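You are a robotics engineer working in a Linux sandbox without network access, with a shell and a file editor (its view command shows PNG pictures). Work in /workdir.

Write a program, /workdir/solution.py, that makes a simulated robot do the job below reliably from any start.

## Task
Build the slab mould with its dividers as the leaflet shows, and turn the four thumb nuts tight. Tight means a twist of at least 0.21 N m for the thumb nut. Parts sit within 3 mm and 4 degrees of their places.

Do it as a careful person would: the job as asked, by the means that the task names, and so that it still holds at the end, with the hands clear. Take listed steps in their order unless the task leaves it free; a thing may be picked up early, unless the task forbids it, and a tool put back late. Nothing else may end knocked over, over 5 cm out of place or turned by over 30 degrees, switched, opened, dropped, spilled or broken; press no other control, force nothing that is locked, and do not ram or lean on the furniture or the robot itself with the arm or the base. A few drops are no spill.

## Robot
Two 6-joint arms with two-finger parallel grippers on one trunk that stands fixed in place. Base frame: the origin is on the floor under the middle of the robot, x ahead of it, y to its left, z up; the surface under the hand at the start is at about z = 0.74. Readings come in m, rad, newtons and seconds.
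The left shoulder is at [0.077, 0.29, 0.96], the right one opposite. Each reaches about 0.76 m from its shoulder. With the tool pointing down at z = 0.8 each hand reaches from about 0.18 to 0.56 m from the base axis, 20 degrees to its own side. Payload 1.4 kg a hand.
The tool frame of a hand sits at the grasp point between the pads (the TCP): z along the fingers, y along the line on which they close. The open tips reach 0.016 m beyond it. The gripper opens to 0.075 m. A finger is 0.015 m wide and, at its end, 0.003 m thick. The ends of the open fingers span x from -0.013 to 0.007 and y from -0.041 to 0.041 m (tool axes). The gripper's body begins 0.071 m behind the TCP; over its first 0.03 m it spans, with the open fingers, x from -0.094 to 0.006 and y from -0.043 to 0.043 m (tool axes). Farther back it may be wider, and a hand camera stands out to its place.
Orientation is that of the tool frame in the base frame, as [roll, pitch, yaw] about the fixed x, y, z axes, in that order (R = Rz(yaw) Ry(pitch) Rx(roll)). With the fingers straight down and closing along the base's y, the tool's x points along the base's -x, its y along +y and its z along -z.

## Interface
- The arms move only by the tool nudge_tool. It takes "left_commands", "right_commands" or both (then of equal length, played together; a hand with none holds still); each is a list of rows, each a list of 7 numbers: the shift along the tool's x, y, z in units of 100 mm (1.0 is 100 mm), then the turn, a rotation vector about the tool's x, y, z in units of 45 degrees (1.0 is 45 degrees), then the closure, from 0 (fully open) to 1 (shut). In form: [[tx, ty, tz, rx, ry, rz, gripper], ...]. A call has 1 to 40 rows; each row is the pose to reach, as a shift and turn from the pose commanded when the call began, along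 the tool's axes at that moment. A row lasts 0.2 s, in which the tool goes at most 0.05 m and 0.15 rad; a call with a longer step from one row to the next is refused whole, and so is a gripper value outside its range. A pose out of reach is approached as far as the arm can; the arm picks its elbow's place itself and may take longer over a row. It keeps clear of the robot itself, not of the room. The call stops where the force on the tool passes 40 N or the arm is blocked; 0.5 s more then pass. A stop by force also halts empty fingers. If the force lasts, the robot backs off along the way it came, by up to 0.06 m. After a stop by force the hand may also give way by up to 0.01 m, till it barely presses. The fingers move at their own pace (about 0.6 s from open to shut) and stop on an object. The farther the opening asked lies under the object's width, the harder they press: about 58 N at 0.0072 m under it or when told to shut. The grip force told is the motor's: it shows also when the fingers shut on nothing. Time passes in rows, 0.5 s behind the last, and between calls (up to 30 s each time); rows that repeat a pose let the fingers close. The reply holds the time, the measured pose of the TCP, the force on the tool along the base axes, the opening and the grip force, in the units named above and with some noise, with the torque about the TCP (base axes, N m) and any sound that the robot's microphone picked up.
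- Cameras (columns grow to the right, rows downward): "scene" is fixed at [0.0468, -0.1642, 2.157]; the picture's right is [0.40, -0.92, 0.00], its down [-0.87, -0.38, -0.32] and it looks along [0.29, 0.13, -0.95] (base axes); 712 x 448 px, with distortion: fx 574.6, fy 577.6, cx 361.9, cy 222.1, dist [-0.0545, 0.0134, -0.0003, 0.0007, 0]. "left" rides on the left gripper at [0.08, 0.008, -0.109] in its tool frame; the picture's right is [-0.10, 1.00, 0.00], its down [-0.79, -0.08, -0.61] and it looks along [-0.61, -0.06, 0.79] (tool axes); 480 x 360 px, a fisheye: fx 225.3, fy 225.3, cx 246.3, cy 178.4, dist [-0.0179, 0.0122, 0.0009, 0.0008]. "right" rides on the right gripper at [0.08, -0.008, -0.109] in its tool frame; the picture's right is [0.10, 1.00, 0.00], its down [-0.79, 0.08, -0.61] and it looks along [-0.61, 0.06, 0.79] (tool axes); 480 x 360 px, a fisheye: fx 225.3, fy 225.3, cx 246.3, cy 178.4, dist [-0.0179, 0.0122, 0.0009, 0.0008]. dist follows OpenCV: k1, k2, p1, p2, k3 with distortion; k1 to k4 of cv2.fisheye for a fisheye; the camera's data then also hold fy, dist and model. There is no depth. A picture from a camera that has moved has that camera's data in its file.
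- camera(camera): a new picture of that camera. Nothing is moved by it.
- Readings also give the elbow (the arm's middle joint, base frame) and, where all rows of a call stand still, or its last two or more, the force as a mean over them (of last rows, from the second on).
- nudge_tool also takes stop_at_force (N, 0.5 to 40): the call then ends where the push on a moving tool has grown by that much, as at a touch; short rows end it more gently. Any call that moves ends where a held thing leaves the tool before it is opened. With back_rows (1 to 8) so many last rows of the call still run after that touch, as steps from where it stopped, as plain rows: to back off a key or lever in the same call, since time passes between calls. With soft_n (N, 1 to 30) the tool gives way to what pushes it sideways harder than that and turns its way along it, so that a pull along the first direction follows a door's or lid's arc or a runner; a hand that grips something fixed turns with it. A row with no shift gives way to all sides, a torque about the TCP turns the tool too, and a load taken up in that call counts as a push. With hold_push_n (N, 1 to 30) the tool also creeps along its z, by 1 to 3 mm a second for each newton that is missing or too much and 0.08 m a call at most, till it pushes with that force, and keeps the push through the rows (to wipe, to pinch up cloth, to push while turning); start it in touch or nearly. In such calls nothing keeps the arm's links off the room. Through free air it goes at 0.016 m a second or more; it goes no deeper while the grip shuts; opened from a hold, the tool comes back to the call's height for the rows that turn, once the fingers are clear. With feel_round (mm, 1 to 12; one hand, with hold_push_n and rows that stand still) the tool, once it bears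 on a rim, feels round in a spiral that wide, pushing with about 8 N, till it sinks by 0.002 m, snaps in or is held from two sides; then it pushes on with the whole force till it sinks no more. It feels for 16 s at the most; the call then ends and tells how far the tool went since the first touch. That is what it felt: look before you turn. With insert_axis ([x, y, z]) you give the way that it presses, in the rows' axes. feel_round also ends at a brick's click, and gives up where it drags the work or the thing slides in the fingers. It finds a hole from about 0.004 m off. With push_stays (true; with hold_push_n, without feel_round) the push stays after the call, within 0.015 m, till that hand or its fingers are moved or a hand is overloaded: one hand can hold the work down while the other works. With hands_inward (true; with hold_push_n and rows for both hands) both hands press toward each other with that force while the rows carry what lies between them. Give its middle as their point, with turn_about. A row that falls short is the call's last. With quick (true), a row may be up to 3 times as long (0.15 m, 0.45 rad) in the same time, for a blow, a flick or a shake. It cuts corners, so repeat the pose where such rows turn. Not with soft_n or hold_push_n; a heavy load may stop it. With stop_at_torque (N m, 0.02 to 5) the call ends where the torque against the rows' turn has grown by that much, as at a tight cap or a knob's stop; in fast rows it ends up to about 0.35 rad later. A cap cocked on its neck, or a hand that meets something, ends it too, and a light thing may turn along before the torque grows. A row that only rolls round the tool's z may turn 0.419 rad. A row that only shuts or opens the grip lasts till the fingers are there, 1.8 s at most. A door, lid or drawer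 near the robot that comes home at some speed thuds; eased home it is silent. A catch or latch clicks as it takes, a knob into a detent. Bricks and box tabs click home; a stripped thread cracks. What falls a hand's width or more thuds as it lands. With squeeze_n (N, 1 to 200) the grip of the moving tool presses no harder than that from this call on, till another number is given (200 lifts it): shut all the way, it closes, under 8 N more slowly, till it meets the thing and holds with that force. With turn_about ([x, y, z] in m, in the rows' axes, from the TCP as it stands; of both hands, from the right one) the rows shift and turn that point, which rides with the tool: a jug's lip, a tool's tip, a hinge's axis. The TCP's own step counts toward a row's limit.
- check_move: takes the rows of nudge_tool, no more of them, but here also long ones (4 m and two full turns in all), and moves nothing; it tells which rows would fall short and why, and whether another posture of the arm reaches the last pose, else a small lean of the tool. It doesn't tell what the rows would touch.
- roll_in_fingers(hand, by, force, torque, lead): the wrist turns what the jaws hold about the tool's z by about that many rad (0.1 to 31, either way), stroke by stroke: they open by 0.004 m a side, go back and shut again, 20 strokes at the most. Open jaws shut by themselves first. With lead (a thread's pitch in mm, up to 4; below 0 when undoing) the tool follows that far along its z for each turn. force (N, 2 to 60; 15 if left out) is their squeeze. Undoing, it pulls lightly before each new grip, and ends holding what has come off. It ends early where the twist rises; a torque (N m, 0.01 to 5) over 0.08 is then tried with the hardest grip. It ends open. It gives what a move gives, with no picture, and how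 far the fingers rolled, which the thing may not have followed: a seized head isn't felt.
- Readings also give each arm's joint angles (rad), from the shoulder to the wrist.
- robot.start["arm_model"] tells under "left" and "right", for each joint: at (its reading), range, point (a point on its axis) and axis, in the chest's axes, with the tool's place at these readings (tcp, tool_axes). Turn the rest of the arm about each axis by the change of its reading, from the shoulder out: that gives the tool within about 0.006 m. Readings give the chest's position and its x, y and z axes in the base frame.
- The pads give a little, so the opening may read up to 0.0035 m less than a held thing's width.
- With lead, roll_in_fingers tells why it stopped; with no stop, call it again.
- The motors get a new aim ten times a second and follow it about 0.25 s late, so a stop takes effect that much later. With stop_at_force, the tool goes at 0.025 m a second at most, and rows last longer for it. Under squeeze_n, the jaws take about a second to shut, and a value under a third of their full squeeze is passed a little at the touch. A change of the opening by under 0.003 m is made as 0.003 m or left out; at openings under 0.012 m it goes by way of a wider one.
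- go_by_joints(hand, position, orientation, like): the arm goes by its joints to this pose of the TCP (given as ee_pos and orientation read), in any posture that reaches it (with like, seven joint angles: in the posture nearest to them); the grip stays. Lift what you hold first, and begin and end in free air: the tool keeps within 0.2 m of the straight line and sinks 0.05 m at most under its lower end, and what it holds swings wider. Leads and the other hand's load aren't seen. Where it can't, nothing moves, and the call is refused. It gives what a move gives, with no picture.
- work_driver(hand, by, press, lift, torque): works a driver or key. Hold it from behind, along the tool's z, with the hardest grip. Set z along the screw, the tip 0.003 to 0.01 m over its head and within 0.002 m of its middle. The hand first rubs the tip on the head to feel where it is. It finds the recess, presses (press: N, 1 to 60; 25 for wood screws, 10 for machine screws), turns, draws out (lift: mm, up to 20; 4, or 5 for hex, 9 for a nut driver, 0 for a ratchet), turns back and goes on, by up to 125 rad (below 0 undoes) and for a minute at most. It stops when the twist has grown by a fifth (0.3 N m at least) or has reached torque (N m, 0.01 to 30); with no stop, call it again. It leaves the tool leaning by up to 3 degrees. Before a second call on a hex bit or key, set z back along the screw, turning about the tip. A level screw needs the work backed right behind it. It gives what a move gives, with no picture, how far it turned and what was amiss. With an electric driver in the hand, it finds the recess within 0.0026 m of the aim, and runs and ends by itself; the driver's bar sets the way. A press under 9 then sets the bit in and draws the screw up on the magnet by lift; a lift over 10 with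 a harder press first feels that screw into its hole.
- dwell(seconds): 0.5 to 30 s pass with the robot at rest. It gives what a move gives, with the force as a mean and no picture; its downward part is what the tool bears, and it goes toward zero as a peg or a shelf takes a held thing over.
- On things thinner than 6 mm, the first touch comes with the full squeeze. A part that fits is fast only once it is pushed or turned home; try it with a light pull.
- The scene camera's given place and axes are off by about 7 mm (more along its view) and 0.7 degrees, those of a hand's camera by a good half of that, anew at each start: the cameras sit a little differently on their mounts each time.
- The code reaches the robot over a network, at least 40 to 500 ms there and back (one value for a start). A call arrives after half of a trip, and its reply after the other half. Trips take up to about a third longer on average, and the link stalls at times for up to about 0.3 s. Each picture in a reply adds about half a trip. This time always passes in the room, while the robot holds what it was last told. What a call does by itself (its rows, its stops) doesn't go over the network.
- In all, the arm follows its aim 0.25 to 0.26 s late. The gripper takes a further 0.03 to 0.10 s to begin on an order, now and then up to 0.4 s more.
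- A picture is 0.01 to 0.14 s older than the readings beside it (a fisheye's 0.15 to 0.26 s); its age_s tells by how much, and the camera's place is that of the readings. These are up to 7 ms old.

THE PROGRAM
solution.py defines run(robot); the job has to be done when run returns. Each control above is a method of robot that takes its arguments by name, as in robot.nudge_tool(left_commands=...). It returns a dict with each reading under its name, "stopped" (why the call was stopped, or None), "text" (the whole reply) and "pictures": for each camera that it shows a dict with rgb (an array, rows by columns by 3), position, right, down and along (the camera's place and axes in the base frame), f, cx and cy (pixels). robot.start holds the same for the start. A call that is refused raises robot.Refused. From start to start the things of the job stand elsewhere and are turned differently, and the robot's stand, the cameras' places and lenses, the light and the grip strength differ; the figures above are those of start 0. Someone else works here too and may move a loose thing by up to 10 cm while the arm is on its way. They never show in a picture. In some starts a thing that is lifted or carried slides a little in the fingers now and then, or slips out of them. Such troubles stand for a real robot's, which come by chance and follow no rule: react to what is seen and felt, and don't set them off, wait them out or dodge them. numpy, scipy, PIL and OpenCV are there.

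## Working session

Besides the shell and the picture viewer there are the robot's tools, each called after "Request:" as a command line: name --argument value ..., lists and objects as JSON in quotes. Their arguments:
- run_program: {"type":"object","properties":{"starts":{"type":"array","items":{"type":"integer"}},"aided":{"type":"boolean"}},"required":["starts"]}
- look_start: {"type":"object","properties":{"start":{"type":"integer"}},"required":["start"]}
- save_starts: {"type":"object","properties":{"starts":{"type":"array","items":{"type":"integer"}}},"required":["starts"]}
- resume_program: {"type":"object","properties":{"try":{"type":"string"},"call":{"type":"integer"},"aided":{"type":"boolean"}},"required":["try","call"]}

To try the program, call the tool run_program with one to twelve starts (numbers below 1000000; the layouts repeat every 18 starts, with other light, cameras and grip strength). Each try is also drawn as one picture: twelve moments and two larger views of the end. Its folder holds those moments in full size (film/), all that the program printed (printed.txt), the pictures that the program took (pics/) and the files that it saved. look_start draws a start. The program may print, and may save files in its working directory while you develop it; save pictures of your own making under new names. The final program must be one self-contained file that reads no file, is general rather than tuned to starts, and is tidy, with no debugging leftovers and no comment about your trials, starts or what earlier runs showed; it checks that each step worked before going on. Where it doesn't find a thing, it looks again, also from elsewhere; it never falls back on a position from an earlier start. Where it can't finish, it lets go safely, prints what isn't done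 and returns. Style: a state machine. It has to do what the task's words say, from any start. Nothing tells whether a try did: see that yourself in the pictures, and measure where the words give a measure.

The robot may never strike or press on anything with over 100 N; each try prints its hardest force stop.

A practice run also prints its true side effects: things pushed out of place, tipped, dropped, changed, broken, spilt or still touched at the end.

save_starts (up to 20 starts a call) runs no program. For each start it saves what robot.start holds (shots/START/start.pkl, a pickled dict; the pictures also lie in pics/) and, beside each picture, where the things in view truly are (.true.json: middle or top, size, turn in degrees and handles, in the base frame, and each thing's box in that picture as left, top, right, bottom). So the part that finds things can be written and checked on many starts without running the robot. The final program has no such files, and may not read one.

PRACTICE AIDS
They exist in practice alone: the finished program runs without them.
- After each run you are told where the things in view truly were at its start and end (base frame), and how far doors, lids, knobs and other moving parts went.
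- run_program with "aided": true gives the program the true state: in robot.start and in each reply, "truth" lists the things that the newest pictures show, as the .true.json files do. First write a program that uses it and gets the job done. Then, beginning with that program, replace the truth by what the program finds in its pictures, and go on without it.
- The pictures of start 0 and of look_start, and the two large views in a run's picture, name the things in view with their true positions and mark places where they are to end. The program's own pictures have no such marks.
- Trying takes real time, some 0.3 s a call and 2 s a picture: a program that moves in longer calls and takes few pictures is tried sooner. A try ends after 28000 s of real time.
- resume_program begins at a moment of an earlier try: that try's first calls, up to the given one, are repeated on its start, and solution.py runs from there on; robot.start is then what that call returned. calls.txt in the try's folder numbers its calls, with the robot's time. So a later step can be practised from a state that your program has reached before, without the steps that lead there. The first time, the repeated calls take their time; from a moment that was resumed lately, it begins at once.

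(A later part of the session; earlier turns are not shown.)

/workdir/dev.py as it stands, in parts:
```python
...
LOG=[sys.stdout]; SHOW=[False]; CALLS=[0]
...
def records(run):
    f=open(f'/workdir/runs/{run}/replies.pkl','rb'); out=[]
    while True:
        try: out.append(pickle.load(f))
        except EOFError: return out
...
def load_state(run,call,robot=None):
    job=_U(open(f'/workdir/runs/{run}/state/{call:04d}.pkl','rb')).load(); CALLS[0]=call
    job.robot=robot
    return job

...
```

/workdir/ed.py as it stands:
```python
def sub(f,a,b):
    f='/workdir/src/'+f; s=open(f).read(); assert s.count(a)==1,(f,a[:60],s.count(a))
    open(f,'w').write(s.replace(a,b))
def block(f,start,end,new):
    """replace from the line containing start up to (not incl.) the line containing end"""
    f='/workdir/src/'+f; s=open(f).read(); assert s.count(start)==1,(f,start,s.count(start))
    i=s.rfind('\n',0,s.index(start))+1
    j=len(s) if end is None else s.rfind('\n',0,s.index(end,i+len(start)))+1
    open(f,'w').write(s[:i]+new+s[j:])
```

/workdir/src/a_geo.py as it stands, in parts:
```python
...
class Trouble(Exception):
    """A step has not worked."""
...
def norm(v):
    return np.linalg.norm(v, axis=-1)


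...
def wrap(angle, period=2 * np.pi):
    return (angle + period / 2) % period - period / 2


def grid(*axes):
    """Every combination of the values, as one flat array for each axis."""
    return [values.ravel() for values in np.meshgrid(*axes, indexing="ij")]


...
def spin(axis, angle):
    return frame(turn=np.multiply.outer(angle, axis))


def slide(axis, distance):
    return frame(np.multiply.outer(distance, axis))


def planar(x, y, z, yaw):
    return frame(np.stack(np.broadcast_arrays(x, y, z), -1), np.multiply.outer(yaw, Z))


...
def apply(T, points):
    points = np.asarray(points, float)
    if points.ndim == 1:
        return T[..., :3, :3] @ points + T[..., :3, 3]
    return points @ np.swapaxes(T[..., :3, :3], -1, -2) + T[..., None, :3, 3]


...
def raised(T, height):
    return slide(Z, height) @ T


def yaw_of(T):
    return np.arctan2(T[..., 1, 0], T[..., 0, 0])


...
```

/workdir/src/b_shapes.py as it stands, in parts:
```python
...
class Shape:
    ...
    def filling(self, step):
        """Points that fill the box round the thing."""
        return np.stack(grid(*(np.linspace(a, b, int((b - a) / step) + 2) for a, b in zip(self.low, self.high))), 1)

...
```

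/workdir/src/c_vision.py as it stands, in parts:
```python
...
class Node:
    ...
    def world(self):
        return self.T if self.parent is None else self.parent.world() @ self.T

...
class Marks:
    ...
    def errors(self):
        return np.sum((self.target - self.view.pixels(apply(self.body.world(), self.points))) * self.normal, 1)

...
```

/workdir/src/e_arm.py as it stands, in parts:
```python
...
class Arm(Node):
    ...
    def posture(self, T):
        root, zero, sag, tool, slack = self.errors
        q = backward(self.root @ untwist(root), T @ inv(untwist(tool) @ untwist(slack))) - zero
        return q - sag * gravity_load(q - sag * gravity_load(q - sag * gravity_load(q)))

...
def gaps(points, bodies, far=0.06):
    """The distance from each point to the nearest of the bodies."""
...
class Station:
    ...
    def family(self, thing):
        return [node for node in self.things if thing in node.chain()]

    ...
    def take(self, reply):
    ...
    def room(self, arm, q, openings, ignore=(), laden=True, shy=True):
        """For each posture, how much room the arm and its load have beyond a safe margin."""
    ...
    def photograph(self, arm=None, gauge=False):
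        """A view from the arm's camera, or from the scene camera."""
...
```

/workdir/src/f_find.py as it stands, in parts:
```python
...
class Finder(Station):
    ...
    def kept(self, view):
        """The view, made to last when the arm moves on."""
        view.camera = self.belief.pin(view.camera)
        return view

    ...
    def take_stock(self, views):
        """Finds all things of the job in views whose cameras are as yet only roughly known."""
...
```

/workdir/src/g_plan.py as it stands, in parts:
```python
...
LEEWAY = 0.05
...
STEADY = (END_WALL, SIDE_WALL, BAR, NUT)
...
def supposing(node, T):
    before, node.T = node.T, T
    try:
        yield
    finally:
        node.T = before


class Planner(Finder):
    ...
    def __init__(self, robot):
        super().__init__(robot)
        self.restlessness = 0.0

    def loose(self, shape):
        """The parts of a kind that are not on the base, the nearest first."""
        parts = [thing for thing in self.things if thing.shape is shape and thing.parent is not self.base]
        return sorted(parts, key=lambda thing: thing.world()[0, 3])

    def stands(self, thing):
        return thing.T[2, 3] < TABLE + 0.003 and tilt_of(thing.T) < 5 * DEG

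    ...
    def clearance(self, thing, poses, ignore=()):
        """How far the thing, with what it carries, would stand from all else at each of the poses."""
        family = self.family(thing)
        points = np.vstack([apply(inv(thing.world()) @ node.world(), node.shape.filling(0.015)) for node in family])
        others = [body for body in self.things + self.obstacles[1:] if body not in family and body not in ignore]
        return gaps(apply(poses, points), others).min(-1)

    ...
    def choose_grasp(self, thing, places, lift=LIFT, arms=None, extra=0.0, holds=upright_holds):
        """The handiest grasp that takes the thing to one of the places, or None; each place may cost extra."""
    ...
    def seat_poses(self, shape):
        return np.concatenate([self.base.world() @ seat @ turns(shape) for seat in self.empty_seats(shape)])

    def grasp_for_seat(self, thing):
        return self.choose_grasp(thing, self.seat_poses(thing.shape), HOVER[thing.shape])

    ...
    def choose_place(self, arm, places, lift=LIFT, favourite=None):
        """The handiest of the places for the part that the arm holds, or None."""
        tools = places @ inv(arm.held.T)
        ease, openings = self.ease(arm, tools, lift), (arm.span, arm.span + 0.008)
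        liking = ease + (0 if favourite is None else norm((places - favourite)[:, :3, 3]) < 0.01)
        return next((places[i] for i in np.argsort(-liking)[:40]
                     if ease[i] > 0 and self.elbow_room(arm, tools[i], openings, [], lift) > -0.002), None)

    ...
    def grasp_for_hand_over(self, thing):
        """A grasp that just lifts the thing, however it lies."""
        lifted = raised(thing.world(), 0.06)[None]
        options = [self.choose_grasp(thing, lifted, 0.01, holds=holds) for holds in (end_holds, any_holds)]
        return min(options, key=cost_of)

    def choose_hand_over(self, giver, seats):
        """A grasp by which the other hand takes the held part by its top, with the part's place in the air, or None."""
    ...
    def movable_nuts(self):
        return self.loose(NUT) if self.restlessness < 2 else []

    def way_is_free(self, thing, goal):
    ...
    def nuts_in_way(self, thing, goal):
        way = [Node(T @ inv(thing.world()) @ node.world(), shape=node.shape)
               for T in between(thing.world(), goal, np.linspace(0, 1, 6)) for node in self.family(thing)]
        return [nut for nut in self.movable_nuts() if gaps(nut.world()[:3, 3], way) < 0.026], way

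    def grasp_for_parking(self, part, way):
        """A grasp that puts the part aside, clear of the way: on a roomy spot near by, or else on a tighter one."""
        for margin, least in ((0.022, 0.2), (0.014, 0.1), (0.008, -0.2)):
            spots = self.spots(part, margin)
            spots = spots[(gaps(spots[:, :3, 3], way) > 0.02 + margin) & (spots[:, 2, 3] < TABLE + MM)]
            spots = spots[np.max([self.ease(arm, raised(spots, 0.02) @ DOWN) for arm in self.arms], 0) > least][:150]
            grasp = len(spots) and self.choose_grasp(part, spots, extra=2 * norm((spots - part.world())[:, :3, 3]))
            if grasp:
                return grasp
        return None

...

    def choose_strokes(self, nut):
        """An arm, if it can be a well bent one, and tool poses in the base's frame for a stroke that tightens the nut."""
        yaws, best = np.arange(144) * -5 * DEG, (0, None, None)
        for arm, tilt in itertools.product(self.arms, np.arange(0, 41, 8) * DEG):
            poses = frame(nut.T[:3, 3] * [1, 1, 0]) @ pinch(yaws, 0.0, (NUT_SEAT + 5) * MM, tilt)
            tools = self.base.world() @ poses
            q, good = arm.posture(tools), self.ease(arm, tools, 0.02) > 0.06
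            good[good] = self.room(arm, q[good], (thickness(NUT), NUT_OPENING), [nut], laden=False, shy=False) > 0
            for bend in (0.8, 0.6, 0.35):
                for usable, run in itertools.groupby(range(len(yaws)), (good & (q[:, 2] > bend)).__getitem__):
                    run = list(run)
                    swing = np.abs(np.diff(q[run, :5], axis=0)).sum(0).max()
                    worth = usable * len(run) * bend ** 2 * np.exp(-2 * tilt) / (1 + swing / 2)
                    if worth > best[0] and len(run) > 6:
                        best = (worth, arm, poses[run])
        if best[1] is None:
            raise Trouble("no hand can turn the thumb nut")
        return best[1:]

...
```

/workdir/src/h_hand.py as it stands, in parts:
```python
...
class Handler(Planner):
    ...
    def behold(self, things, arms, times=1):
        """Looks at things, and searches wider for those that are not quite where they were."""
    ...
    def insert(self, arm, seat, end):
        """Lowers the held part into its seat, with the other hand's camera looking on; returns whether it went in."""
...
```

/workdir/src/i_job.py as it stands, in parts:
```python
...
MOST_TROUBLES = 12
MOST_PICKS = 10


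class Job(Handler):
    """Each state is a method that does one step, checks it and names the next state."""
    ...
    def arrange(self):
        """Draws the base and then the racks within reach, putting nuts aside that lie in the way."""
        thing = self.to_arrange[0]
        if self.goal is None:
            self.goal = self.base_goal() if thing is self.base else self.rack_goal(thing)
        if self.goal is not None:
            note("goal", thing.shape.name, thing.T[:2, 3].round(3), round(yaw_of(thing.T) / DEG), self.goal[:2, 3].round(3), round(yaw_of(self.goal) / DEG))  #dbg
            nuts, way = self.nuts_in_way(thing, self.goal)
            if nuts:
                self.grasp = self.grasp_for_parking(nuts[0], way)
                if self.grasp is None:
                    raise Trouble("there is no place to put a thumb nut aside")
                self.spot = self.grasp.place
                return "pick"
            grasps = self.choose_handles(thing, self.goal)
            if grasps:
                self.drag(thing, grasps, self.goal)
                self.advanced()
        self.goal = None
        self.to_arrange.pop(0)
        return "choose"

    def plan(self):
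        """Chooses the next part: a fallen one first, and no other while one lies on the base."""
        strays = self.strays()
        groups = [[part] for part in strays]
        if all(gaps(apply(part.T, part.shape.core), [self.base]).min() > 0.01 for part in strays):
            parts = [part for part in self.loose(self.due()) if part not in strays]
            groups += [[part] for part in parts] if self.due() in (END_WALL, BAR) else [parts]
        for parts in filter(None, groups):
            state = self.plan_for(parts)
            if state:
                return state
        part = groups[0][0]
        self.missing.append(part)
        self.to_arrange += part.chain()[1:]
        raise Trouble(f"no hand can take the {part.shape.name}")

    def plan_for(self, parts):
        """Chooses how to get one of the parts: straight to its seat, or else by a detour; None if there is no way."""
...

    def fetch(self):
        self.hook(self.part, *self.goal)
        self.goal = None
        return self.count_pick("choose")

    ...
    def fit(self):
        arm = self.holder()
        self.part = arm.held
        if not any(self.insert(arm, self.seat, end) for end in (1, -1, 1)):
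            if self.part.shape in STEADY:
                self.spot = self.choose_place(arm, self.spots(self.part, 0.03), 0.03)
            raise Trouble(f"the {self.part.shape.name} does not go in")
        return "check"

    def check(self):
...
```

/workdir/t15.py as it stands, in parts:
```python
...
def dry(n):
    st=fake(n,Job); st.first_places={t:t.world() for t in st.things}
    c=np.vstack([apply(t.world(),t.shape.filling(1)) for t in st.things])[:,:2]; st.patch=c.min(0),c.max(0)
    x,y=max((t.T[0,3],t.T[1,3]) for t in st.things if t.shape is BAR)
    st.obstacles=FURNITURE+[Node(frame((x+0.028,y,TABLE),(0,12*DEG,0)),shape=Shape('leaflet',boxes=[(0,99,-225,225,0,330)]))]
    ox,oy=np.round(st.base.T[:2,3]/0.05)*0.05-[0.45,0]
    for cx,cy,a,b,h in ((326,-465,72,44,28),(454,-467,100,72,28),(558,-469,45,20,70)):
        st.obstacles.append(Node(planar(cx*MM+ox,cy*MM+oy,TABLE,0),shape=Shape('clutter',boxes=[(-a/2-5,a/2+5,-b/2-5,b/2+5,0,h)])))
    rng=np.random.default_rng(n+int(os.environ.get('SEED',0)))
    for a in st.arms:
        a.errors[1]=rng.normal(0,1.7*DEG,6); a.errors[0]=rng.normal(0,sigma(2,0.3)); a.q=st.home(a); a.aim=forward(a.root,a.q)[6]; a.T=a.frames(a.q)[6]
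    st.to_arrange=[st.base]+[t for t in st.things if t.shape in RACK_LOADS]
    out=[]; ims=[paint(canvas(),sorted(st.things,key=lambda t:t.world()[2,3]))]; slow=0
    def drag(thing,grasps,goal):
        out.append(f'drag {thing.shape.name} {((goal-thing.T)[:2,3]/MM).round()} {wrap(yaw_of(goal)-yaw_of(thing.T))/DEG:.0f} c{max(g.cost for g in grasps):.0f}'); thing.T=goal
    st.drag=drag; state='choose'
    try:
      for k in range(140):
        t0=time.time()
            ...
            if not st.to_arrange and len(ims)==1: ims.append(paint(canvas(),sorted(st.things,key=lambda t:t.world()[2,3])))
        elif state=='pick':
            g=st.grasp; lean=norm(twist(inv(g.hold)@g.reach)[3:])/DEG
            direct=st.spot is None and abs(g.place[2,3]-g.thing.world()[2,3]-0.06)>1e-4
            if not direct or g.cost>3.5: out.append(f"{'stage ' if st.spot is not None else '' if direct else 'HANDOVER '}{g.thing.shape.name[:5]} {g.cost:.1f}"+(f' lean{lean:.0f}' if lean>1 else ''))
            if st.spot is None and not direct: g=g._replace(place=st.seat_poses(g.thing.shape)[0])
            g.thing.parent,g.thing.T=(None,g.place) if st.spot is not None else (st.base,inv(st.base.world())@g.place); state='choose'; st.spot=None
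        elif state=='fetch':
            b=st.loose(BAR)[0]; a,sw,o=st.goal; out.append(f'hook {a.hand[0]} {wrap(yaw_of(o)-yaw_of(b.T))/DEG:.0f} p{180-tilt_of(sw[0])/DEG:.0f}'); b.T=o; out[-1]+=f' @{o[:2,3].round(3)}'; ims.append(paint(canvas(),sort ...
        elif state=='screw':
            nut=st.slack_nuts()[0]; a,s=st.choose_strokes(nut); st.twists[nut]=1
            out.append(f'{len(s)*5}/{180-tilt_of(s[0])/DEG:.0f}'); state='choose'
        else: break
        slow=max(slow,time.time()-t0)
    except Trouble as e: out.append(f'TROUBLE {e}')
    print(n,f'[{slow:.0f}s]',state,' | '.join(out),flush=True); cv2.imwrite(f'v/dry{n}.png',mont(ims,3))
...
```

View /workdir/v/a.png

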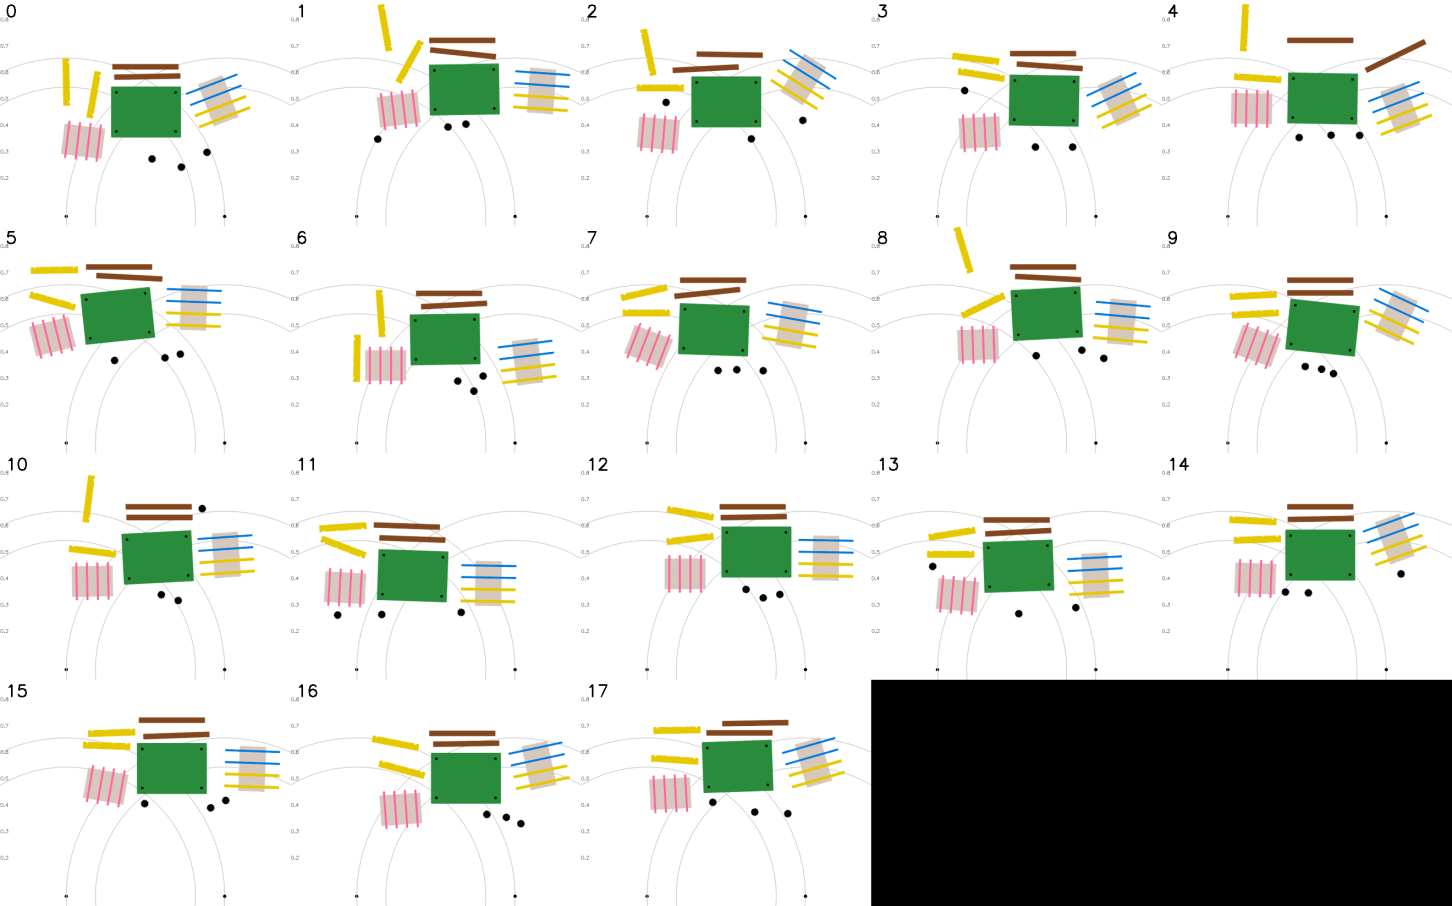

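```bash
cd /workdir; export OMP_NUM_THREADS=1 OPENBLAS_NUM_THREADS=1; python3 - <<'E'
from ed import *
block('g_plan.py','    def grasp_for_parking','    def choose_strokes','''    def grasp_for_parking(self, part, way, distance=0.02):
        """A grasp that puts the part aside, so far from the way: on a roomy spot near by, or else on a tighter one."""
        for margin, least in ((0.022, 0.2), (0.014, 0.1), (0.008, -0.2)):
            spots = self.spots(part, margin)
            spots = spots[(gaps(spots[:, :3, 3], way, 0.2) > distance + margin) & (spots[:, 2, 3] < TABLE + MM)]
            spots = spots[np.max([self.ease(arm, raised(spots, 0.02) @ DOWN) for arm in self.arms], 0) > least][:150]
            grasp = len(spots) and self.choose_grasp(part, spots, extra=2 * norm((spots - part.world())[:, :3, 3]))
            if grasp:
                return grasp
        return None

    def swings(self, part):
        """Ways to swing one end of a long part nearer, as (footing, end, motions); the handiest outcome first."""
        footing = planar(*apply(part.T, part.shape.middle)[:2], TABLE, wrap(yaw_of(part.T) + np.pi / 2, np.pi) - np.pi / 2)
        options = []
        for end in (-1, 1):
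            pivot, cost = footing @ slide(X, -0.89 * end * part.shape.high[0]), 30
            for angle in np.arange(44, 7, -6) * DEG:
                swing = pivot @ spin(Z, np.linspace(0, -end * angle, 5)) @ inv(pivot)
                if self.clearance(part, swing[2:] @ part.T).min() > 0.003:
                    with supposing(part, swing[-1] @ part.T):
                        grasp = self.grasp_for_seat(part) if part.shape is BAR and self.stands(part) else self.grasp_for_hand_over(part)
                    cost = grasp.cost + 5 * angle if grasp else max(cost, 15) + 1
                    options.append((cost, footing, end, swing))
        return [option[1:] for option in sorted(options, key=lambda option: option[0])]

    def pulls(self, nut):
        """Ways to pull a nut straight nearer, in the form of swings."""
        x, y, _ = min((nut.T[:3, 3] - arm.root[:3, 3] for arm in self.arms), key=norm)
        for distance, aside in itertools.product((0.07, 0.05, 0.03), np.array([0, 15, -15, 30, -30]) * DEG):
            footing = planar(*apply(nut.T, NUT.middle)[:2], TABLE, np.arctan2(y, x) + aside - np.pi / 2)
            pull = slide(footing[:3, 1], np.linspace(0, -distance, 5))
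            if self.clearance(nut, pull[1:] @ nut.T).min() > 0.003:
                yield footing, 0, pull

    def choose_hook(self, part):
        """(arm, tool poses, the part's new pose) to draw a far part nearer with a fingertip behind it, or None."""
        corners = apply(part.world(), part.shape.points)
        if part.parent or apply(part.world(), part.shape.filling(1))[:, 2].min() > TABLE + 0.003:
            return None
        along, aside, pitch, righting, roll = grid(np.linspace(0.4, 0.8, 5), np.arange(-40, 41, 10) * DEG,
                                                   np.arange(15, 56, 5) * DEG, [0, 15 * DEG], np.arange(-105, 106, 15) * DEG)
        awkward = ((aside / 0.5) ** 2 + (pitch / 0.7) ** 2 + ((aside - roll) % np.pi - np.pi / 2) ** 2
                   * (9 if part.shape is NUT else 1) + ((along - 0.65) / 0.24) ** 2)
        hands = spin(Y, np.outer(np.linspace(0, 1, 5), righting) - pitch) @ DOWN @ spin(Z, roll) @ slide(Z, -0.016)
        for (footing, end, swing), arm in itertools.product((self.pulls if part.shape is NUT else self.swings)(part), self.arms):
            length, width, height = apply(inv(footing), corners).max(0)
            tips = footing @ planar(end * along * length, width + 0.006, max(height - 0.0065, 0.0025), np.pi / 2 + aside)
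            tools = swing[:, None] @ tips @ hands
            ease = self.ease(arm, tools[::2], 0.03).min(0)
            some = np.flatnonzero(ease > LEEWAY)
            for i in some[np.argsort(awkward[some] + 0.1 / np.minimum(ease[some], 0.4))[:100]]:
                if self.room(arm, arm.posture(tools[:, i]), [0], [part], shy=False).min() > -0.0005:
                    return arm, inv(part.T) @ tools[:, i], swing[-1] @ part.T
        return None

''')
sub('i_job.py','''            state = self.plan_for(parts)
            if state:
''','''            state = self.plan_for(parts)
            if state != "pick":
                state = self.plan_clearing(parts[0]) or state
            if state:
''')
sub('i_job.py','''    def fetch(self):
''','''    def plan_clearing(self, part):
        """Chooses how to get a nut away that lies close to a part which is hard to take; None if there is none."""
        for nut in self.loose(NUT):
            if nut is not part and gaps(nut.T[:3, 3], [part], 0.2) < ROOM_TO_SWING:
                grasp = self.grasp_for_parking(nut, [part], ROOM_TO_SWING)
                hook = None if grasp else self.choose_hook(nut)
                if grasp or hook:
                    self.part, self.grasp, self.spot, self.goal = nut, grasp, grasp and grasp.place, hook
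                    return "pick" if grasp else "fetch"
        return None

    def fetch(self):
''')
sub('i_job.py','''MOST_PICKS = 10
''','''MOST_PICKS = 10
ROOM_TO_SWING = 0.09
''')
s=open('/workdir/t15.py').read()
s=s.replace("    for a in st.arms:\n        a.errors[1]","""    nut=st.add(NUT); far=float(os.environ.get('FAR',0)); sp=st.spots(nut,0.01); sp=sp[(sp[:,0,3]>x-0.1 if far else sp[:,0,3]<0.45)&(sp[:,0,3]<x+0.02)&(sp[:,2,3]<0.745)]; nut.T=sp[rng.integers(len(sp))] if n!=4 or 'SEED' in os.environ else planar(0.675,-0.06,TABLE,0); out0=f'nut@{nut.T[:2,3].round(2)}'
    for a in st.arms:\n        a.errors[1]""")
s=s.replace("out=[];","out=[out0];").replace("b=st.loose(BAR)[0]; a,sw,o=st.goal; out.append(f'hook {a.hand[0]}","b=st.part; a,sw,o=st.goal; out.append(f'hook {b.shape.name[:5]} {a.hand[0]}")
open('/workdir/t15.py','w').write(s)
E
time FAR=1 sh dry.sh
```

```text
==> v/d0.txt <==
0 [3s] withdraw nut@[0.58 0.25] | drag base [-45.  -0.] 0 c0 | stage end w 1.3 | hook clamp r -14 p20 @[ 0.564 -0.004] | hook clamp r -20 p35 @[0.59  0.007] | 240/0 | 240/0 | 230/8 | 235/8
1 [3s] withdraw nut@[ 0.67 -0.32] | stage thumb 0.8 | stage thumb 0.7 | drag base [-125.   20.] 0 c1 | drag rack [-16.   0.] 16 c0 | stage end w 7.1 | hook clamp r -26 p35 @[ 0.632 -0.087] | hook clamp r -38 p45 @[ 0.66  -0.077] | clamp 4.0 | 245/0 | 245/0 | 130/24 | 230/8
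2 [2s] withdraw nut@[0.68 0.16] | stage thumb 0.5 | drag base [-80.  -0.] 0 c0 | drag rack [-16.  10.] 0 c0 | long  3.8 | stage thumb 2.6 | hook clamp l 14 p25 @[0.595 0.073] | hook clamp l -26 p50 @[ 0.626 -0.001] | clamp 4.2 | 240/0 | 240/0 | 230/8 | 230/8
3 [2s] withdraw nut@[ 0.62 -0.33] | stage thumb 0.4 | stage thumb 0.8 | drag base [-115.   20.] 1 c0 | end w 4.1 lean16 | stage end w 6.5 lean24 | stage thumb 1.5 | hook clamp r -20 p25 @[ 0.593 -0.116] | hook clamp r -32 p35 @[ 0.62  -0.083] | 245/0 | 240/0 | 235/8 | 240/0
4 [3s] withdraw nut@[ 0.68 -0.06] | stage thumb 0.6 | stage thumb 0.4 | stage thumb 1.0 | drag base [-85.  30.] 1 c0 | stage end w 6.9 | hook clamp r 14 p25 @[ 0.646 -0.35 ] | stage thumb 6.8 | hook clamp r -38 p50 @[ 0.66  -0.027] | clamp 4.4 | 230/8 | 240/0 | 110/16 | 240/0
5 [2s] withdraw nut@[0.65 0.28] | stage thumb 0.6 | stage thumb 0.5 | drag base [-105.  -30.] -6 c1 | drag rack [-24. -10.] -16 c1 | stage end w 8.3 lean40 | side  3.7 | long  3.8 | hook clamp l 26 p45 @[0.64  0.052] | clamp 4.5 | stage thumb 1.9 | hook clamp l 32 p50 @[0.67  0.083] | clamp 6.2 | 245/0 | 240/0 | 230/8 | 100/24
6 [3s] withdraw nut@[0.61 0.29] | stage thumb 0.4 | stage thumb 0.4 | drag base [-55.  -0.] -1 c0 | end w 3.7 | hook clamp r -14 p15 @[ 0.557 -0.067] | hook clamp l -20 p45 @[ 0.59  -0.043] | 245/0 | 240/0 | 235/8 | 235/8
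7 [3s] withdraw nut@[ 0.63 -0.16] | stage thumb 0.8 | stage thumb 0.6 | drag base [-80. -30.] 1 c0 | end w 5.4 lean16 | hook clamp l 14 p25 @[0.604 0.066] | hook clamp l 26 p35 @[0.63  0.039] | clamp 3.8 | 240/0 | 245/0 | 235/8 | 235/8
8 [3s] withdraw nut@[0.68 0.05] | stage thumb 1.0 | stage thumb 0.4 | drag base [-110.   30.] -3 c1 | drag rack [0. 0.] 16 c0 | stage end w 1.8 | stage end w 9.6 lean8 | hook thumb l 0 p45 @[0.618 0.078] | hook clamp r -26 p35 @[ 0.638 -0.105] | hook clamp r -32 p50 @[ 0.67  -0.083] | clamp 5.1 | 245/0 | 235/8 | 240/0 | 80/24

==> v/d1.txt <==
9 [1s] arrange nut@[ 0.67 -0.26] | stage thumb 0.6 | stage thumb 0.7 | stage thumb 0.8 | drag base [-110.   10.] 6 c0 | TROUBLE there is no place to put a thumb nut aside
10 [3s] withdraw nut@[0.6  0.12] | stage thumb 0.5 | stage thumb 0.7 | drag base [-80.  10.] 0 c0 | stage end w 3.4 | stage thumb 1.4 | stage thumb 2.3 | hook clamp r -20 p30 @[ 0.6   -0.046] | hook clamp r -26 p35 @[ 0.63  -0.039] | clamp 3.8 | 245/0 | 230/8 | 230/8 | 245/0
11 [5s] withdraw nut@[ 0.57 -0.17] | drag base [-30. -30.] 1 c0 | end w 4.0 lean16 | hook clamp l 14 p20 @[0.578 0.108] | 245/0 | 240/0 | 230/8 | 240/0
12 [2s] withdraw nut@[0.6  0.19] | stage thumb 0.6 | stage thumb 0.5 | stage thumb 0.9 | drag base [-110.   40.] 0 c1 | stage end w 6.8 lean32 | hook clamp r -26 p25 @[ 0.59  -0.094] | hook clamp r -32 p35 @[ 0.62  -0.083] | 245/0 | 240/0 | 240/0 | 130/16
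13 [2s] withdraw nut@[ 0.6  -0.27] | drag base [-40.  -0.] -1 c0 | clamp 5.7 | hook clamp l 20 p35 @[ 0.59  -0.007] | 245/0 | 240/0 | 230/8 | 235/8
14 [1s] arrange nut@[ 0.62 -0.23] | stage thumb 0.8 | stage thumb 1.1 | drag base [-80.  10.] 0 c0 | TROUBLE there is no place to put a thumb nut aside
15 [3s] withdraw nut@[ 0.69 -0.38] | stage thumb 1.1 | drag base [-85.  20.] 0 c1 | stage thumb 0.5 | stage thumb 0.4 | drag rack [-24.   0.] 12 c0 | end w 5.7 lean24 | stage end w 7.0 lean32 | hook clamp r -20 p35 @[ 0.632 -0.112] | clamp 3.8 | hook clamp r -32 p45 @[ 0.67  -0.083] | clamp 4.7 | 230/8 | 240/0 | 235/0 | thumb 4.0 | 105/32
16 [2s] withdraw nut@[0.58 0.09] | stage thumb 0.5 | stage thumb 0.7 | drag base [-110.  -40.] 0 c1 | drag rack [-8.  0.] 8 c0 | stage end w 5.5 lean24 | long  3.6 | stage thumb 1.4 | hook clamp r -20 p25 @[ 0.601 -0.109] | hook clamp r -32 p35 @[ 0.62  -0.083] | 245/0 | 240/0 | 240/0 | 235/8
17 [3s] withdraw nut@[0.63 0.22] | stage thumb 0.6 | stage thumb 1.3 | drag base [-115.   -0.] -1 c1 | drag rack [0. 0.] 12 c0 | stage end w 7.3 lean32 | long  4.8 | hook clamp r -26 p40 @[ 0.632 -0.039] | clamp 3.6 | hook clamp r -38 p40 @[ 0.649 -0.088] | 240/0 | 235/8 | 240/0 | 130/24
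real	3m3.025s
user	5m32.738s
sys	0m3.445s
```

```bash
cd /workdir; export OMP_NUM_THREADS=1 OPENBLAS_NUM_THREADS=1; python3 - <<'E'
from ed import *
sub('g_plan.py','''        self.restlessness = 0.0
''','''        self.restlessness, self.left_lying = 0.0, []
''')
sub('g_plan.py','''        return self.loose(NUT) if self.restlessness < 2 else []
''','''        return [nut for nut in self.loose(NUT) if nut not in self.left_lying and self.restlessness < 3]
''')
sub('g_plan.py','''        return [nut for nut in self.movable_nuts() if gaps(nut.world()[:3, 3], way) < 0.026], way
''','''        return [nut for nut in self.movable_nuts()
                if gaps(nut.T[:3, 3], way) < min(gaps(nut.T[:3, 3], self.family(thing)) - 0.002, 0.026)], way
''')
sub('i_job.py','''                    raise Trouble("there is no place to put a thumb nut aside")
''','''                    self.left_lying.append(nuts[0])
                    self.goal = None
                    return "choose"
''')
sub('i_job.py','''        if not any(self.insert(arm, self.seat, end) for end in (1, -1, 1)):
            if self.part.shape in STEADY:
                self.spot = self.choose_place(arm, self.spots(self.part, 0.03), 0.03)
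            raise Trouble(f"the {self.part.shape.name} does not go in")
        return "check"
''','''        if any(self.insert(arm, self.seat, end) for end in (1, -1, 1)):
            return "check"
        if self.part.shape in STEADY:
            self.spot = self.choose_place(arm, self.spots(self.part, 0.03), 0.03)
        elif self.troubles % 2:
            self.grasp = self.choose_hand_over(arm, self.seat_poses(self.part.shape))
            if self.grasp:
                return "pass_on"
        raise Trouble(f"the {self.part.shape.name} does not go in")
''')
E
cat > t51.py <<'E'
# survey regression on recorded pictures, independent of the planner
from dev import *
LOG[0]=open('/dev/null','w')
class One:
    def camera(s,camera): return s.r
for run in sys.argv[1:]:
    R=records(run); rb=One(); rb.start=R[0][2]; job=Job(rb); views=[]; t0=time.time()
    for n,kw,r in R[1:20]:
        if n!='camera': job.take(r); continue
        rb.r=r; arm=None if kw['camera']=='scene' else job.arms[kw['camera']=='right']
        views.append(job.kept(job.photograph(arm,gauge=bool(arm and arm.width>0.01))))
        if not arm: break
    try: job.take_stock(views)
    except Trouble as e: print(run,e); continue
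    errs=[]
    for t in r['truth']:
        c=[apply(x.world(),x.shape.middle) for x in job.things if x.shape.name in t['name']]
        if c: errs.append(min(norm(np.array(c)-t['centre'])))
    print(run,f'{time.time()-t0:.0f}s',len(errs),'max err',round(max(errs)/MM),'missing',[t.shape.name for t in job.missing],flush=True)
E
(python3 t51.py 016_start0 016_start15 016_start2 016_start5 017_start14 017_start16 015_start6 015_start7 015_start9 015_start10 > v/s0.txt 2>&1 & python3 t51.py 018_start17 018_start22 018_start26 023_start109 023_start111 023_start112 023_start116 015_start12 015_start1 015_start3 > v/s1.txt 2>&1; wait; cat v/s0.txt v/s1.txt)
python3 - <<'E'
from dev import *
class One:
    def camera(s,camera): return s.r
R=records('023_start109')
for c in (119,147,164):
    job=load_state('023_start109',c,One()); LOG[0]=open('/dev/null','w')
    i=c+1
    while R[i][0]!='camera': job.take(R[i][2]); i+=1
    job.robot.r=R[i][2]
    try: job.behold([job.grasp.thing],[job.grasp.arm]); print(c,'fine')
    except Trouble as e: print(c,e)
E
FAR=1 python3 t15.py 9 14
```

```text
016_start0 20s 16 max err 8 missing []
016_start15 14s 16 max err 7 missing []
016_start2 14s 16 max err 9 missing []
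016_start5 14s 16 max err 4 missing []
017_start14 14s 16 max err 9 missing []
017_start16 14s 16 max err 5 missing []
015_start6 13s 16 max err 7 missing []
015_start7 13s 16 max err 14 missing []
015_start9 19s 16 max err 11 missing []
015_start10 13s 16 max err 5 missing []
018_start17 14s 16 max err 6 missing []
018_start22 14s 16 max err 5 missing []
018_start26 14s 16 max err 28 missing []
023_start109 14s 16 max err 13 missing []
023_start111 16s 16 max err 8 missing []
023_start112 13s 16 max err 2 missing []
023_start116 18s 16 max err 26 missing []
015_start12 14s 16 max err 12 missing []
015_start1 14s 16 max err 8 missing []
015_start3 14s 16 max err 5 missing []
119 fine
147 the end wall faces the other way
164 the end wall faces the other way
9 [2s] withdraw nut@[ 0.67 -0.26] | stage thumb 0.6 | stage thumb 0.7 | stage thumb 0.8 | drag base [-110.   10.] 6 c0 | drag rack [-8.  0.] -4 c0 | end w 6.7 lean16 | hook clamp l -20 p50 @[ 0.592 -0.043] | stage thumb 2.2 | hook clamp r -26 p40 @[ 0.63  -0.039] | clamp 3.9 | 245/0 | 235/0 | 230/8 | 240/0
14 [3s] withdraw nut@[ 0.62 -0.23] | stage thumb 0.8 | stage thumb 1.1 | drag base [-80.  10.] 0 c0 | drag rack [-8.  0.] 4 c0 | end w 6.6 lean16 | long  3.7 | stage thumb 1.5 | hook clamp r -20 p30 @[ 0.594 -0.046] | hook clamp r -26 p35 @[ 0.63  -0.039] | clamp 3.9 | 230/8 | 245/0 | 240/0 | 230/8
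```

Request:
run_program --starts '[130,136,131,132]' --aided true

```text
start 130: the program ran to its end; ended at 1643 s after 934 calls; force stops 0; side effects: none; picture: runs/025_start130/film.png
truly, at the start (base frame, m): slab mould base middle [0.508, -0.059, 0.784], turned -91.0 degrees; grooved end wall middle [0.585, 0.187, 0.762], turned -94.0 degrees; side wall middle [0.408, -0.376, 0.768], turned -69.0 degrees; long divider middle [0.492, -0.345, 0.768], turned -69.0 degrees; clamp bar middle [0.669, -0.335, 0.746], turned -64.0 degrees; grooved end wall middle [0.776, 0.237, 0.762], turned 177.0 degrees; side wall middle [0.45, -0.361, 0.768], turned -69.0 degrees; long divider middle [0.534, -0.329, 0.768], turned -69.0 degrees; clamp bar middle [0.728, -0.05, 0.746], turned -90.0 degrees; short divider middle [0.471, 0.27, 0.768], turned -1.0 degrees; short divider middle [0.47, 0.23, 0.768], turned -1.0 degrees; short divider middle [0.469, 0.19, 0.768], turned -1.0 degrees; short divider middle [0.468, 0.15, 0.768], turned -1.0 degrees; thumb nut middle [0.369, -0.091, 0.748], turned -23.0 degrees; thumb nut middle [0.36, 0.03, 0.748], turned 46.0 degrees; thumb nut middle [0.368, -0.199, 0.748], turned 166.0 degrees
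truly, at the end (base frame, m): slab mould base middle [0.432, -0.026, 0.784], turned -89.0 degrees; grooved end wall middle [0.43, 0.084, 0.778], turned 2.0 degrees; side wall middle [0.358, -0.027, 0.778], turned 92.0 degrees; long divider middle [0.409, -0.026, 0.778], turned 92.0 degrees; clamp bar middle [0.506, -0.023, 0.807], turned 91.0 degrees; grooved end wall middle [0.436, -0.135, 0.778], turned -179.0 degrees; side wall middle [0.507, -0.023, 0.778], turned 92.0 degrees; long divider middle [0.457, -0.025, 0.778], turned 92.0 degrees; clamp bar middle [0.359, -0.027, 0.807], turned -88.0 degrees; short divider middle [0.431, 0.034, 0.778], turned 1.0 degrees; short divider middle [0.432, -0.006, 0.778], turned 1.0 degrees; short divider middle [0.434, -0.046, 0.778], turned 1.0 degrees; short divider middle [0.435, -0.085, 0.778], turned 1.0 degrees; thumb nut middle [0.509, -0.136, 0.821], turned -130.0 degrees; thumb nut middle [0.356, 0.084, 0.821], turned -99.0 degrees; thumb nut middle [0.361, -0.139, 0.821], turned 16.0 degrees
fit: the arms are in each other's way
fetch: the thumb nut is not where it was
fetch: the thumb nut is not where it was
The mould is built and its four thumb nuts are tight.

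start 136: the program ran to its end; ended at 1691 s after 908 calls; force stops 0; side effects: none; picture: runs/025_start136/film.png
truly, at the start (base frame, m): slab mould base middle [0.486, -0.046, 0.784], turned -87.0 degrees; grooved end wall middle [0.509, 0.201, 0.762], turned -97.0 degrees; side wall middle [0.428, -0.311, 0.768], turned -86.0 degrees; long divider middle [0.518, -0.304, 0.768], turned -86.0 degrees; clamp bar middle [0.638, -0.053, 0.746], turned -90.0 degrees; grooved end wall middle [0.708, 0.215, 0.762], turned 173.0 degrees; side wall middle [0.473, -0.308, 0.768], turned -86.0 degrees; long divider middle [0.563, -0.301, 0.768], turned -86.0 degrees; clamp bar middle [0.678, -0.05, 0.746], turned -90.0 degrees; short divider middle [0.395, 0.261, 0.768], turned 1.0 degrees; short divider middle [0.396, 0.221, 0.768], turned 1.0 degrees; short divider middle [0.396, 0.181, 0.768], turned 1.0 degrees; short divider middle [0.397, 0.141, 0.768], turned 1.0 degrees; thumb nut middle [0.345, -0.06, 0.748], turned 108.0 degrees; thumb nut middle [0.323, -0.124, 0.748], turned -117.0 degrees; thumb nut middle [0.671, -0.215, 0.748], turned 88.0 degrees
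truly, at the end (base frame, m): slab mould base middle [0.405, -0.038, 0.784], turned -90.0 degrees; grooved end wall middle [0.404, 0.072, 0.778], turned 0.0 degrees; side wall middle [0.33, -0.037, 0.778], turned 90.0 degrees; long divider middle [0.38, -0.039, 0.778], turned 90.0 degrees; clamp bar middle [0.479, -0.037, 0.807], turned -90.0 degrees; grooved end wall middle [0.404, -0.148, 0.778], turned 180.0 degrees; side wall middle [0.478, -0.037, 0.778], turned 90.0 degrees; long divider middle [0.428, -0.039, 0.778], turned -90.0 degrees; clamp bar middle [0.331, -0.037, 0.807], turned -90.0 degrees; short divider middle [0.404, 0.022, 0.778], turned 0.0 degrees; short divider middle [0.404, -0.018, 0.778], turned 0.0 degrees; short divider middle [0.404, -0.059, 0.778], turned 0.0 degrees; short divider middle [0.403, -0.099, 0.778], turned 0.0 degrees; thumb nut middle [0.33, -0.149, 0.821], turned 94.0 degrees; thumb nut middle [0.331, 0.075, 0.821], turned -9.0 degrees; thumb nut middle [0.479, 0.074, 0.821], turned 159.0 degrees
pick: the end wall is not where it was
The mould is built and its four thumb nuts are tight.

start 131: the program ran to its end; ended at 1777 s after 962 calls; force stops 0; side effects: none; picture: runs/025_start131/film.png
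truly, at the start (base frame, m): slab mould base middle [0.543, 0.105, 0.784], turned -84.0 degrees; grooved end wall middle [0.599, 0.352, 0.762], turned -106.0 degrees; side wall middle [0.506, -0.181, 0.768], turned -92.0 degrees; long divider middle [0.596, -0.183, 0.768], turned -92.0 degrees; clamp bar middle [0.689, 0.061, 0.746], turned -93.0 degrees; grooved end wall middle [0.716, 0.345, 0.762], turned -89.0 degrees; side wall middle [0.551, -0.182, 0.768], turned -92.0 degrees; long divider middle [0.641, -0.185, 0.768], turned -92.0 degrees; clamp bar middle [0.728, 0.1, 0.746], turned -90.0 degrees; short divider middle [0.45, 0.411, 0.768], turned 14.0 degrees; short divider middle [0.459, 0.372, 0.768], turned 14.0 degrees; short divider middle [0.469, 0.333, 0.768], turned 14.0 degrees; short divider middle [0.479, 0.294, 0.768], turned 14.0 degrees; thumb nut middle [0.374, 0.117, 0.748], turned 157.0 degrees; thumb nut middle [0.398, -0.132, 0.748], turned 53.0 degrees; thumb nut middle [0.384, -0.074, 0.748], turned -57.0 degrees
truly, at the end (base frame, m): slab mould base middle [0.444, 0.075, 0.784], turned -90.0 degrees; grooved end wall middle [0.445, 0.185, 0.778], turned 0.0 degrees; side wall middle [0.519, 0.075, 0.778], turned -90.0 degrees; long divider middle [0.421, 0.075, 0.778], turned -90.0 degrees; clamp bar middle [0.517, 0.075, 0.807], turned -90.0 degrees; grooved end wall middle [0.444, -0.035, 0.778], turned 180.0 degrees; side wall middle [0.37, 0.075, 0.778], turned -90.0 degrees; long divider middle [0.469, 0.075, 0.778], turned -90.0 degrees; clamp bar middle [0.37, 0.075, 0.807], turned -90.0 degrees; short divider middle [0.445, 0.135, 0.778], turned 0.0 degrees; short divider middle [0.445, 0.095, 0.778], turned -1.0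 degrees; short divider middle [0.445, 0.055, 0.778], turned -1.0 degrees; short divider middle [0.445, 0.016, 0.778], turned -1.0 degrees; thumb nut middle [0.517, -0.037, 0.821], turned 53.0 degrees; thumb nut middle [0.518, 0.187, 0.821], turned 40.0 degrees; thumb nut middle [0.37, 0.187, 0.821], turned -10.0 degrees
The mould is built and its four thumb nuts are tight.

start 132: the program ran to its end; ended at 1463 s after 860 calls; force stops 0; side effects: none; picture: runs/025_start132/film.png
truly, at the start (base frame, m): slab mould base middle [0.454, -0.035, 0.784], turned -89.0 degrees; grooved end wall middle [0.382, 0.299, 0.762], turned -1.0 degrees; side wall middle [0.302, -0.355, 0.768], turned -83.0 degrees; long divider middle [0.391, -0.344, 0.768], turned -83.0 degrees; clamp bar middle [0.584, -0.069, 0.746], turned -87.0 degrees; grooved end wall middle [0.552, 0.209, 0.762], turned -176.0 degrees; side wall middle [0.347, -0.349, 0.768], turned -83.0 degrees; long divider middle [0.436, -0.338, 0.768], turned -83.0 degrees; clamp bar middle [0.628, -0.05, 0.746], turned -90.0 degrees; short divider middle [0.355, 0.25, 0.768], turned 0.0 degrees; short divider middle [0.355, 0.21, 0.768], turned 0.0 degrees; short divider middle [0.355, 0.17, 0.768], turned 0.0 degrees; short divider middle [0.355, 0.13, 0.768], turned 0.0 degrees; thumb nut middle [0.258, -0.144, 0.748], turned -1.0 degrees; thumb nut middle [0.315, -0.179, 0.748], turned -77.0 degrees; thumb nut middle [0.296, -0.083, 0.748], turned -56.0 degrees
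truly, at the end (base frame, m): slab mould base middle [0.404, -0.035, 0.784], turned -88.0 degrees; grooved end wall middle [0.4, 0.075, 0.778], turned 2.0 degrees; side wall middle [0.33, -0.037, 0.778], turned 92.0 degrees; long divider middle [0.38, -0.036, 0.778], turned 92.0 degrees; clamp bar middle [0.479, -0.032, 0.807], turned -88.0 degrees; grooved end wall middle [0.409, -0.145, 0.778], turned -178.0 degrees; side wall middle [0.479, -0.032, 0.778], turned 92.0 degrees; long divider middle [0.428, -0.034, 0.778], turned 92.0 degrees; clamp bar middle [0.33, -0.038, 0.807], turned -88.0 degrees; short divider middle [0.402, 0.025, 0.778], turned 2.0 degrees; short divider middle [0.403, -0.015, 0.778], turned 2.0 degrees; short divider middle [0.405, -0.055, 0.778], turned 2.0 degrees; short divider middle [0.407, -0.094, 0.778], turned 3.0 degrees; thumb nut middle [0.334, -0.15, 0.821], turned -89.0 degrees; thumb nut middle [0.482, -0.144, 0.821], turned -102.0 degrees; thumb nut middle [0.473, 0.08, 0.821], turned 40.0 degrees
The mould is built and its four thumb nuts are tight.
```

```bash
cd /workdir; ls; ls runs | tail -20; cat stub.py; cat lg.sh
```

```text
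K.pkl
__pycache__
build.py
cal0.pkl
cal1.pkl
cal2.pkl
cam.py
cases
cases.sh
dev.py
dims.py
dry.sh
ed.py
fake.py
ft.py
lay.py
lg.sh
lib.py
mont.py
old
pairs.pkl
pics
plot.py
rk.py
runs
shots
solution.py
src
src_bak_0245
src_v1
src_v2
start0
stub.py
t1.py
t10.py
t11.py
t12.py
t13.py
t14.py
t15.py
t16.py
t17.py
t18.py
t19.py
t2.py
t20.py
t21.py
t22.py
t23.py
t24.py
t25.py
t26.py
t27.py
t28.py
t29.py
t3.py
t30.py
t31.py
t32.py
t33.py
t34.py
t35.py
t36.py
t37.py
t4.py
t40.py
t41.py
t42.py
t43.py
t44.py
t45.py
t46.py
t47.py
t48.py
t49.py
t5.py
t50.py
t51.py
t6.py
t7.py
t8.py
t9.py
tex.py
tr.py
tri.py
tt.py
v
018_start16
018_start17
018_start22
018_start26
019_start22
020_start22
021_start22
022_start109
022_start111
022_start112
022_start116
023_start109
023_start111
023_start112
023_start116
024_start116
025_start130
025_start131
025_start132
025_start136
import sys
sys.path.insert(0,'/workdir')
from dev import *
def run(robot):
    go(robot)
# usage: lg.sh RUN [tail]   compact log
grep -v "candidate\|  locate\|  base \|fingers\|viewpoint\|  miss \|] fit \|== choose\|== arrange\|  in hand" /workdir/runs/$1/log.txt | cut -c1-${3:-230} | tail -n ${2:-40}
```

```bash
cd /workdir; for s in 130 136; do echo == $s; cut -c1-170 runs/025_start$s/log.txt | grep -n -i -E "trouble|not |missing|way|fail|slip" | head -30; done; wc -l runs/025_start*/log.txt
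```

```text
== 130
281:[163] TROUBLE fit the arms are in each other's way 
618:[467] TROUBLE fetch the thumb nut is not where it was 
655:[482] TROUBLE fetch the thumb nut is not where it was 
== 136
214:[93] TROUBLE pick the end wall is not where it was 
  1044 runs/025_start130/log.txt
   900 runs/025_start131/log.txt
   881 runs/025_start132/log.txt
  1000 runs/025_start136/log.txt
  3825 total
```

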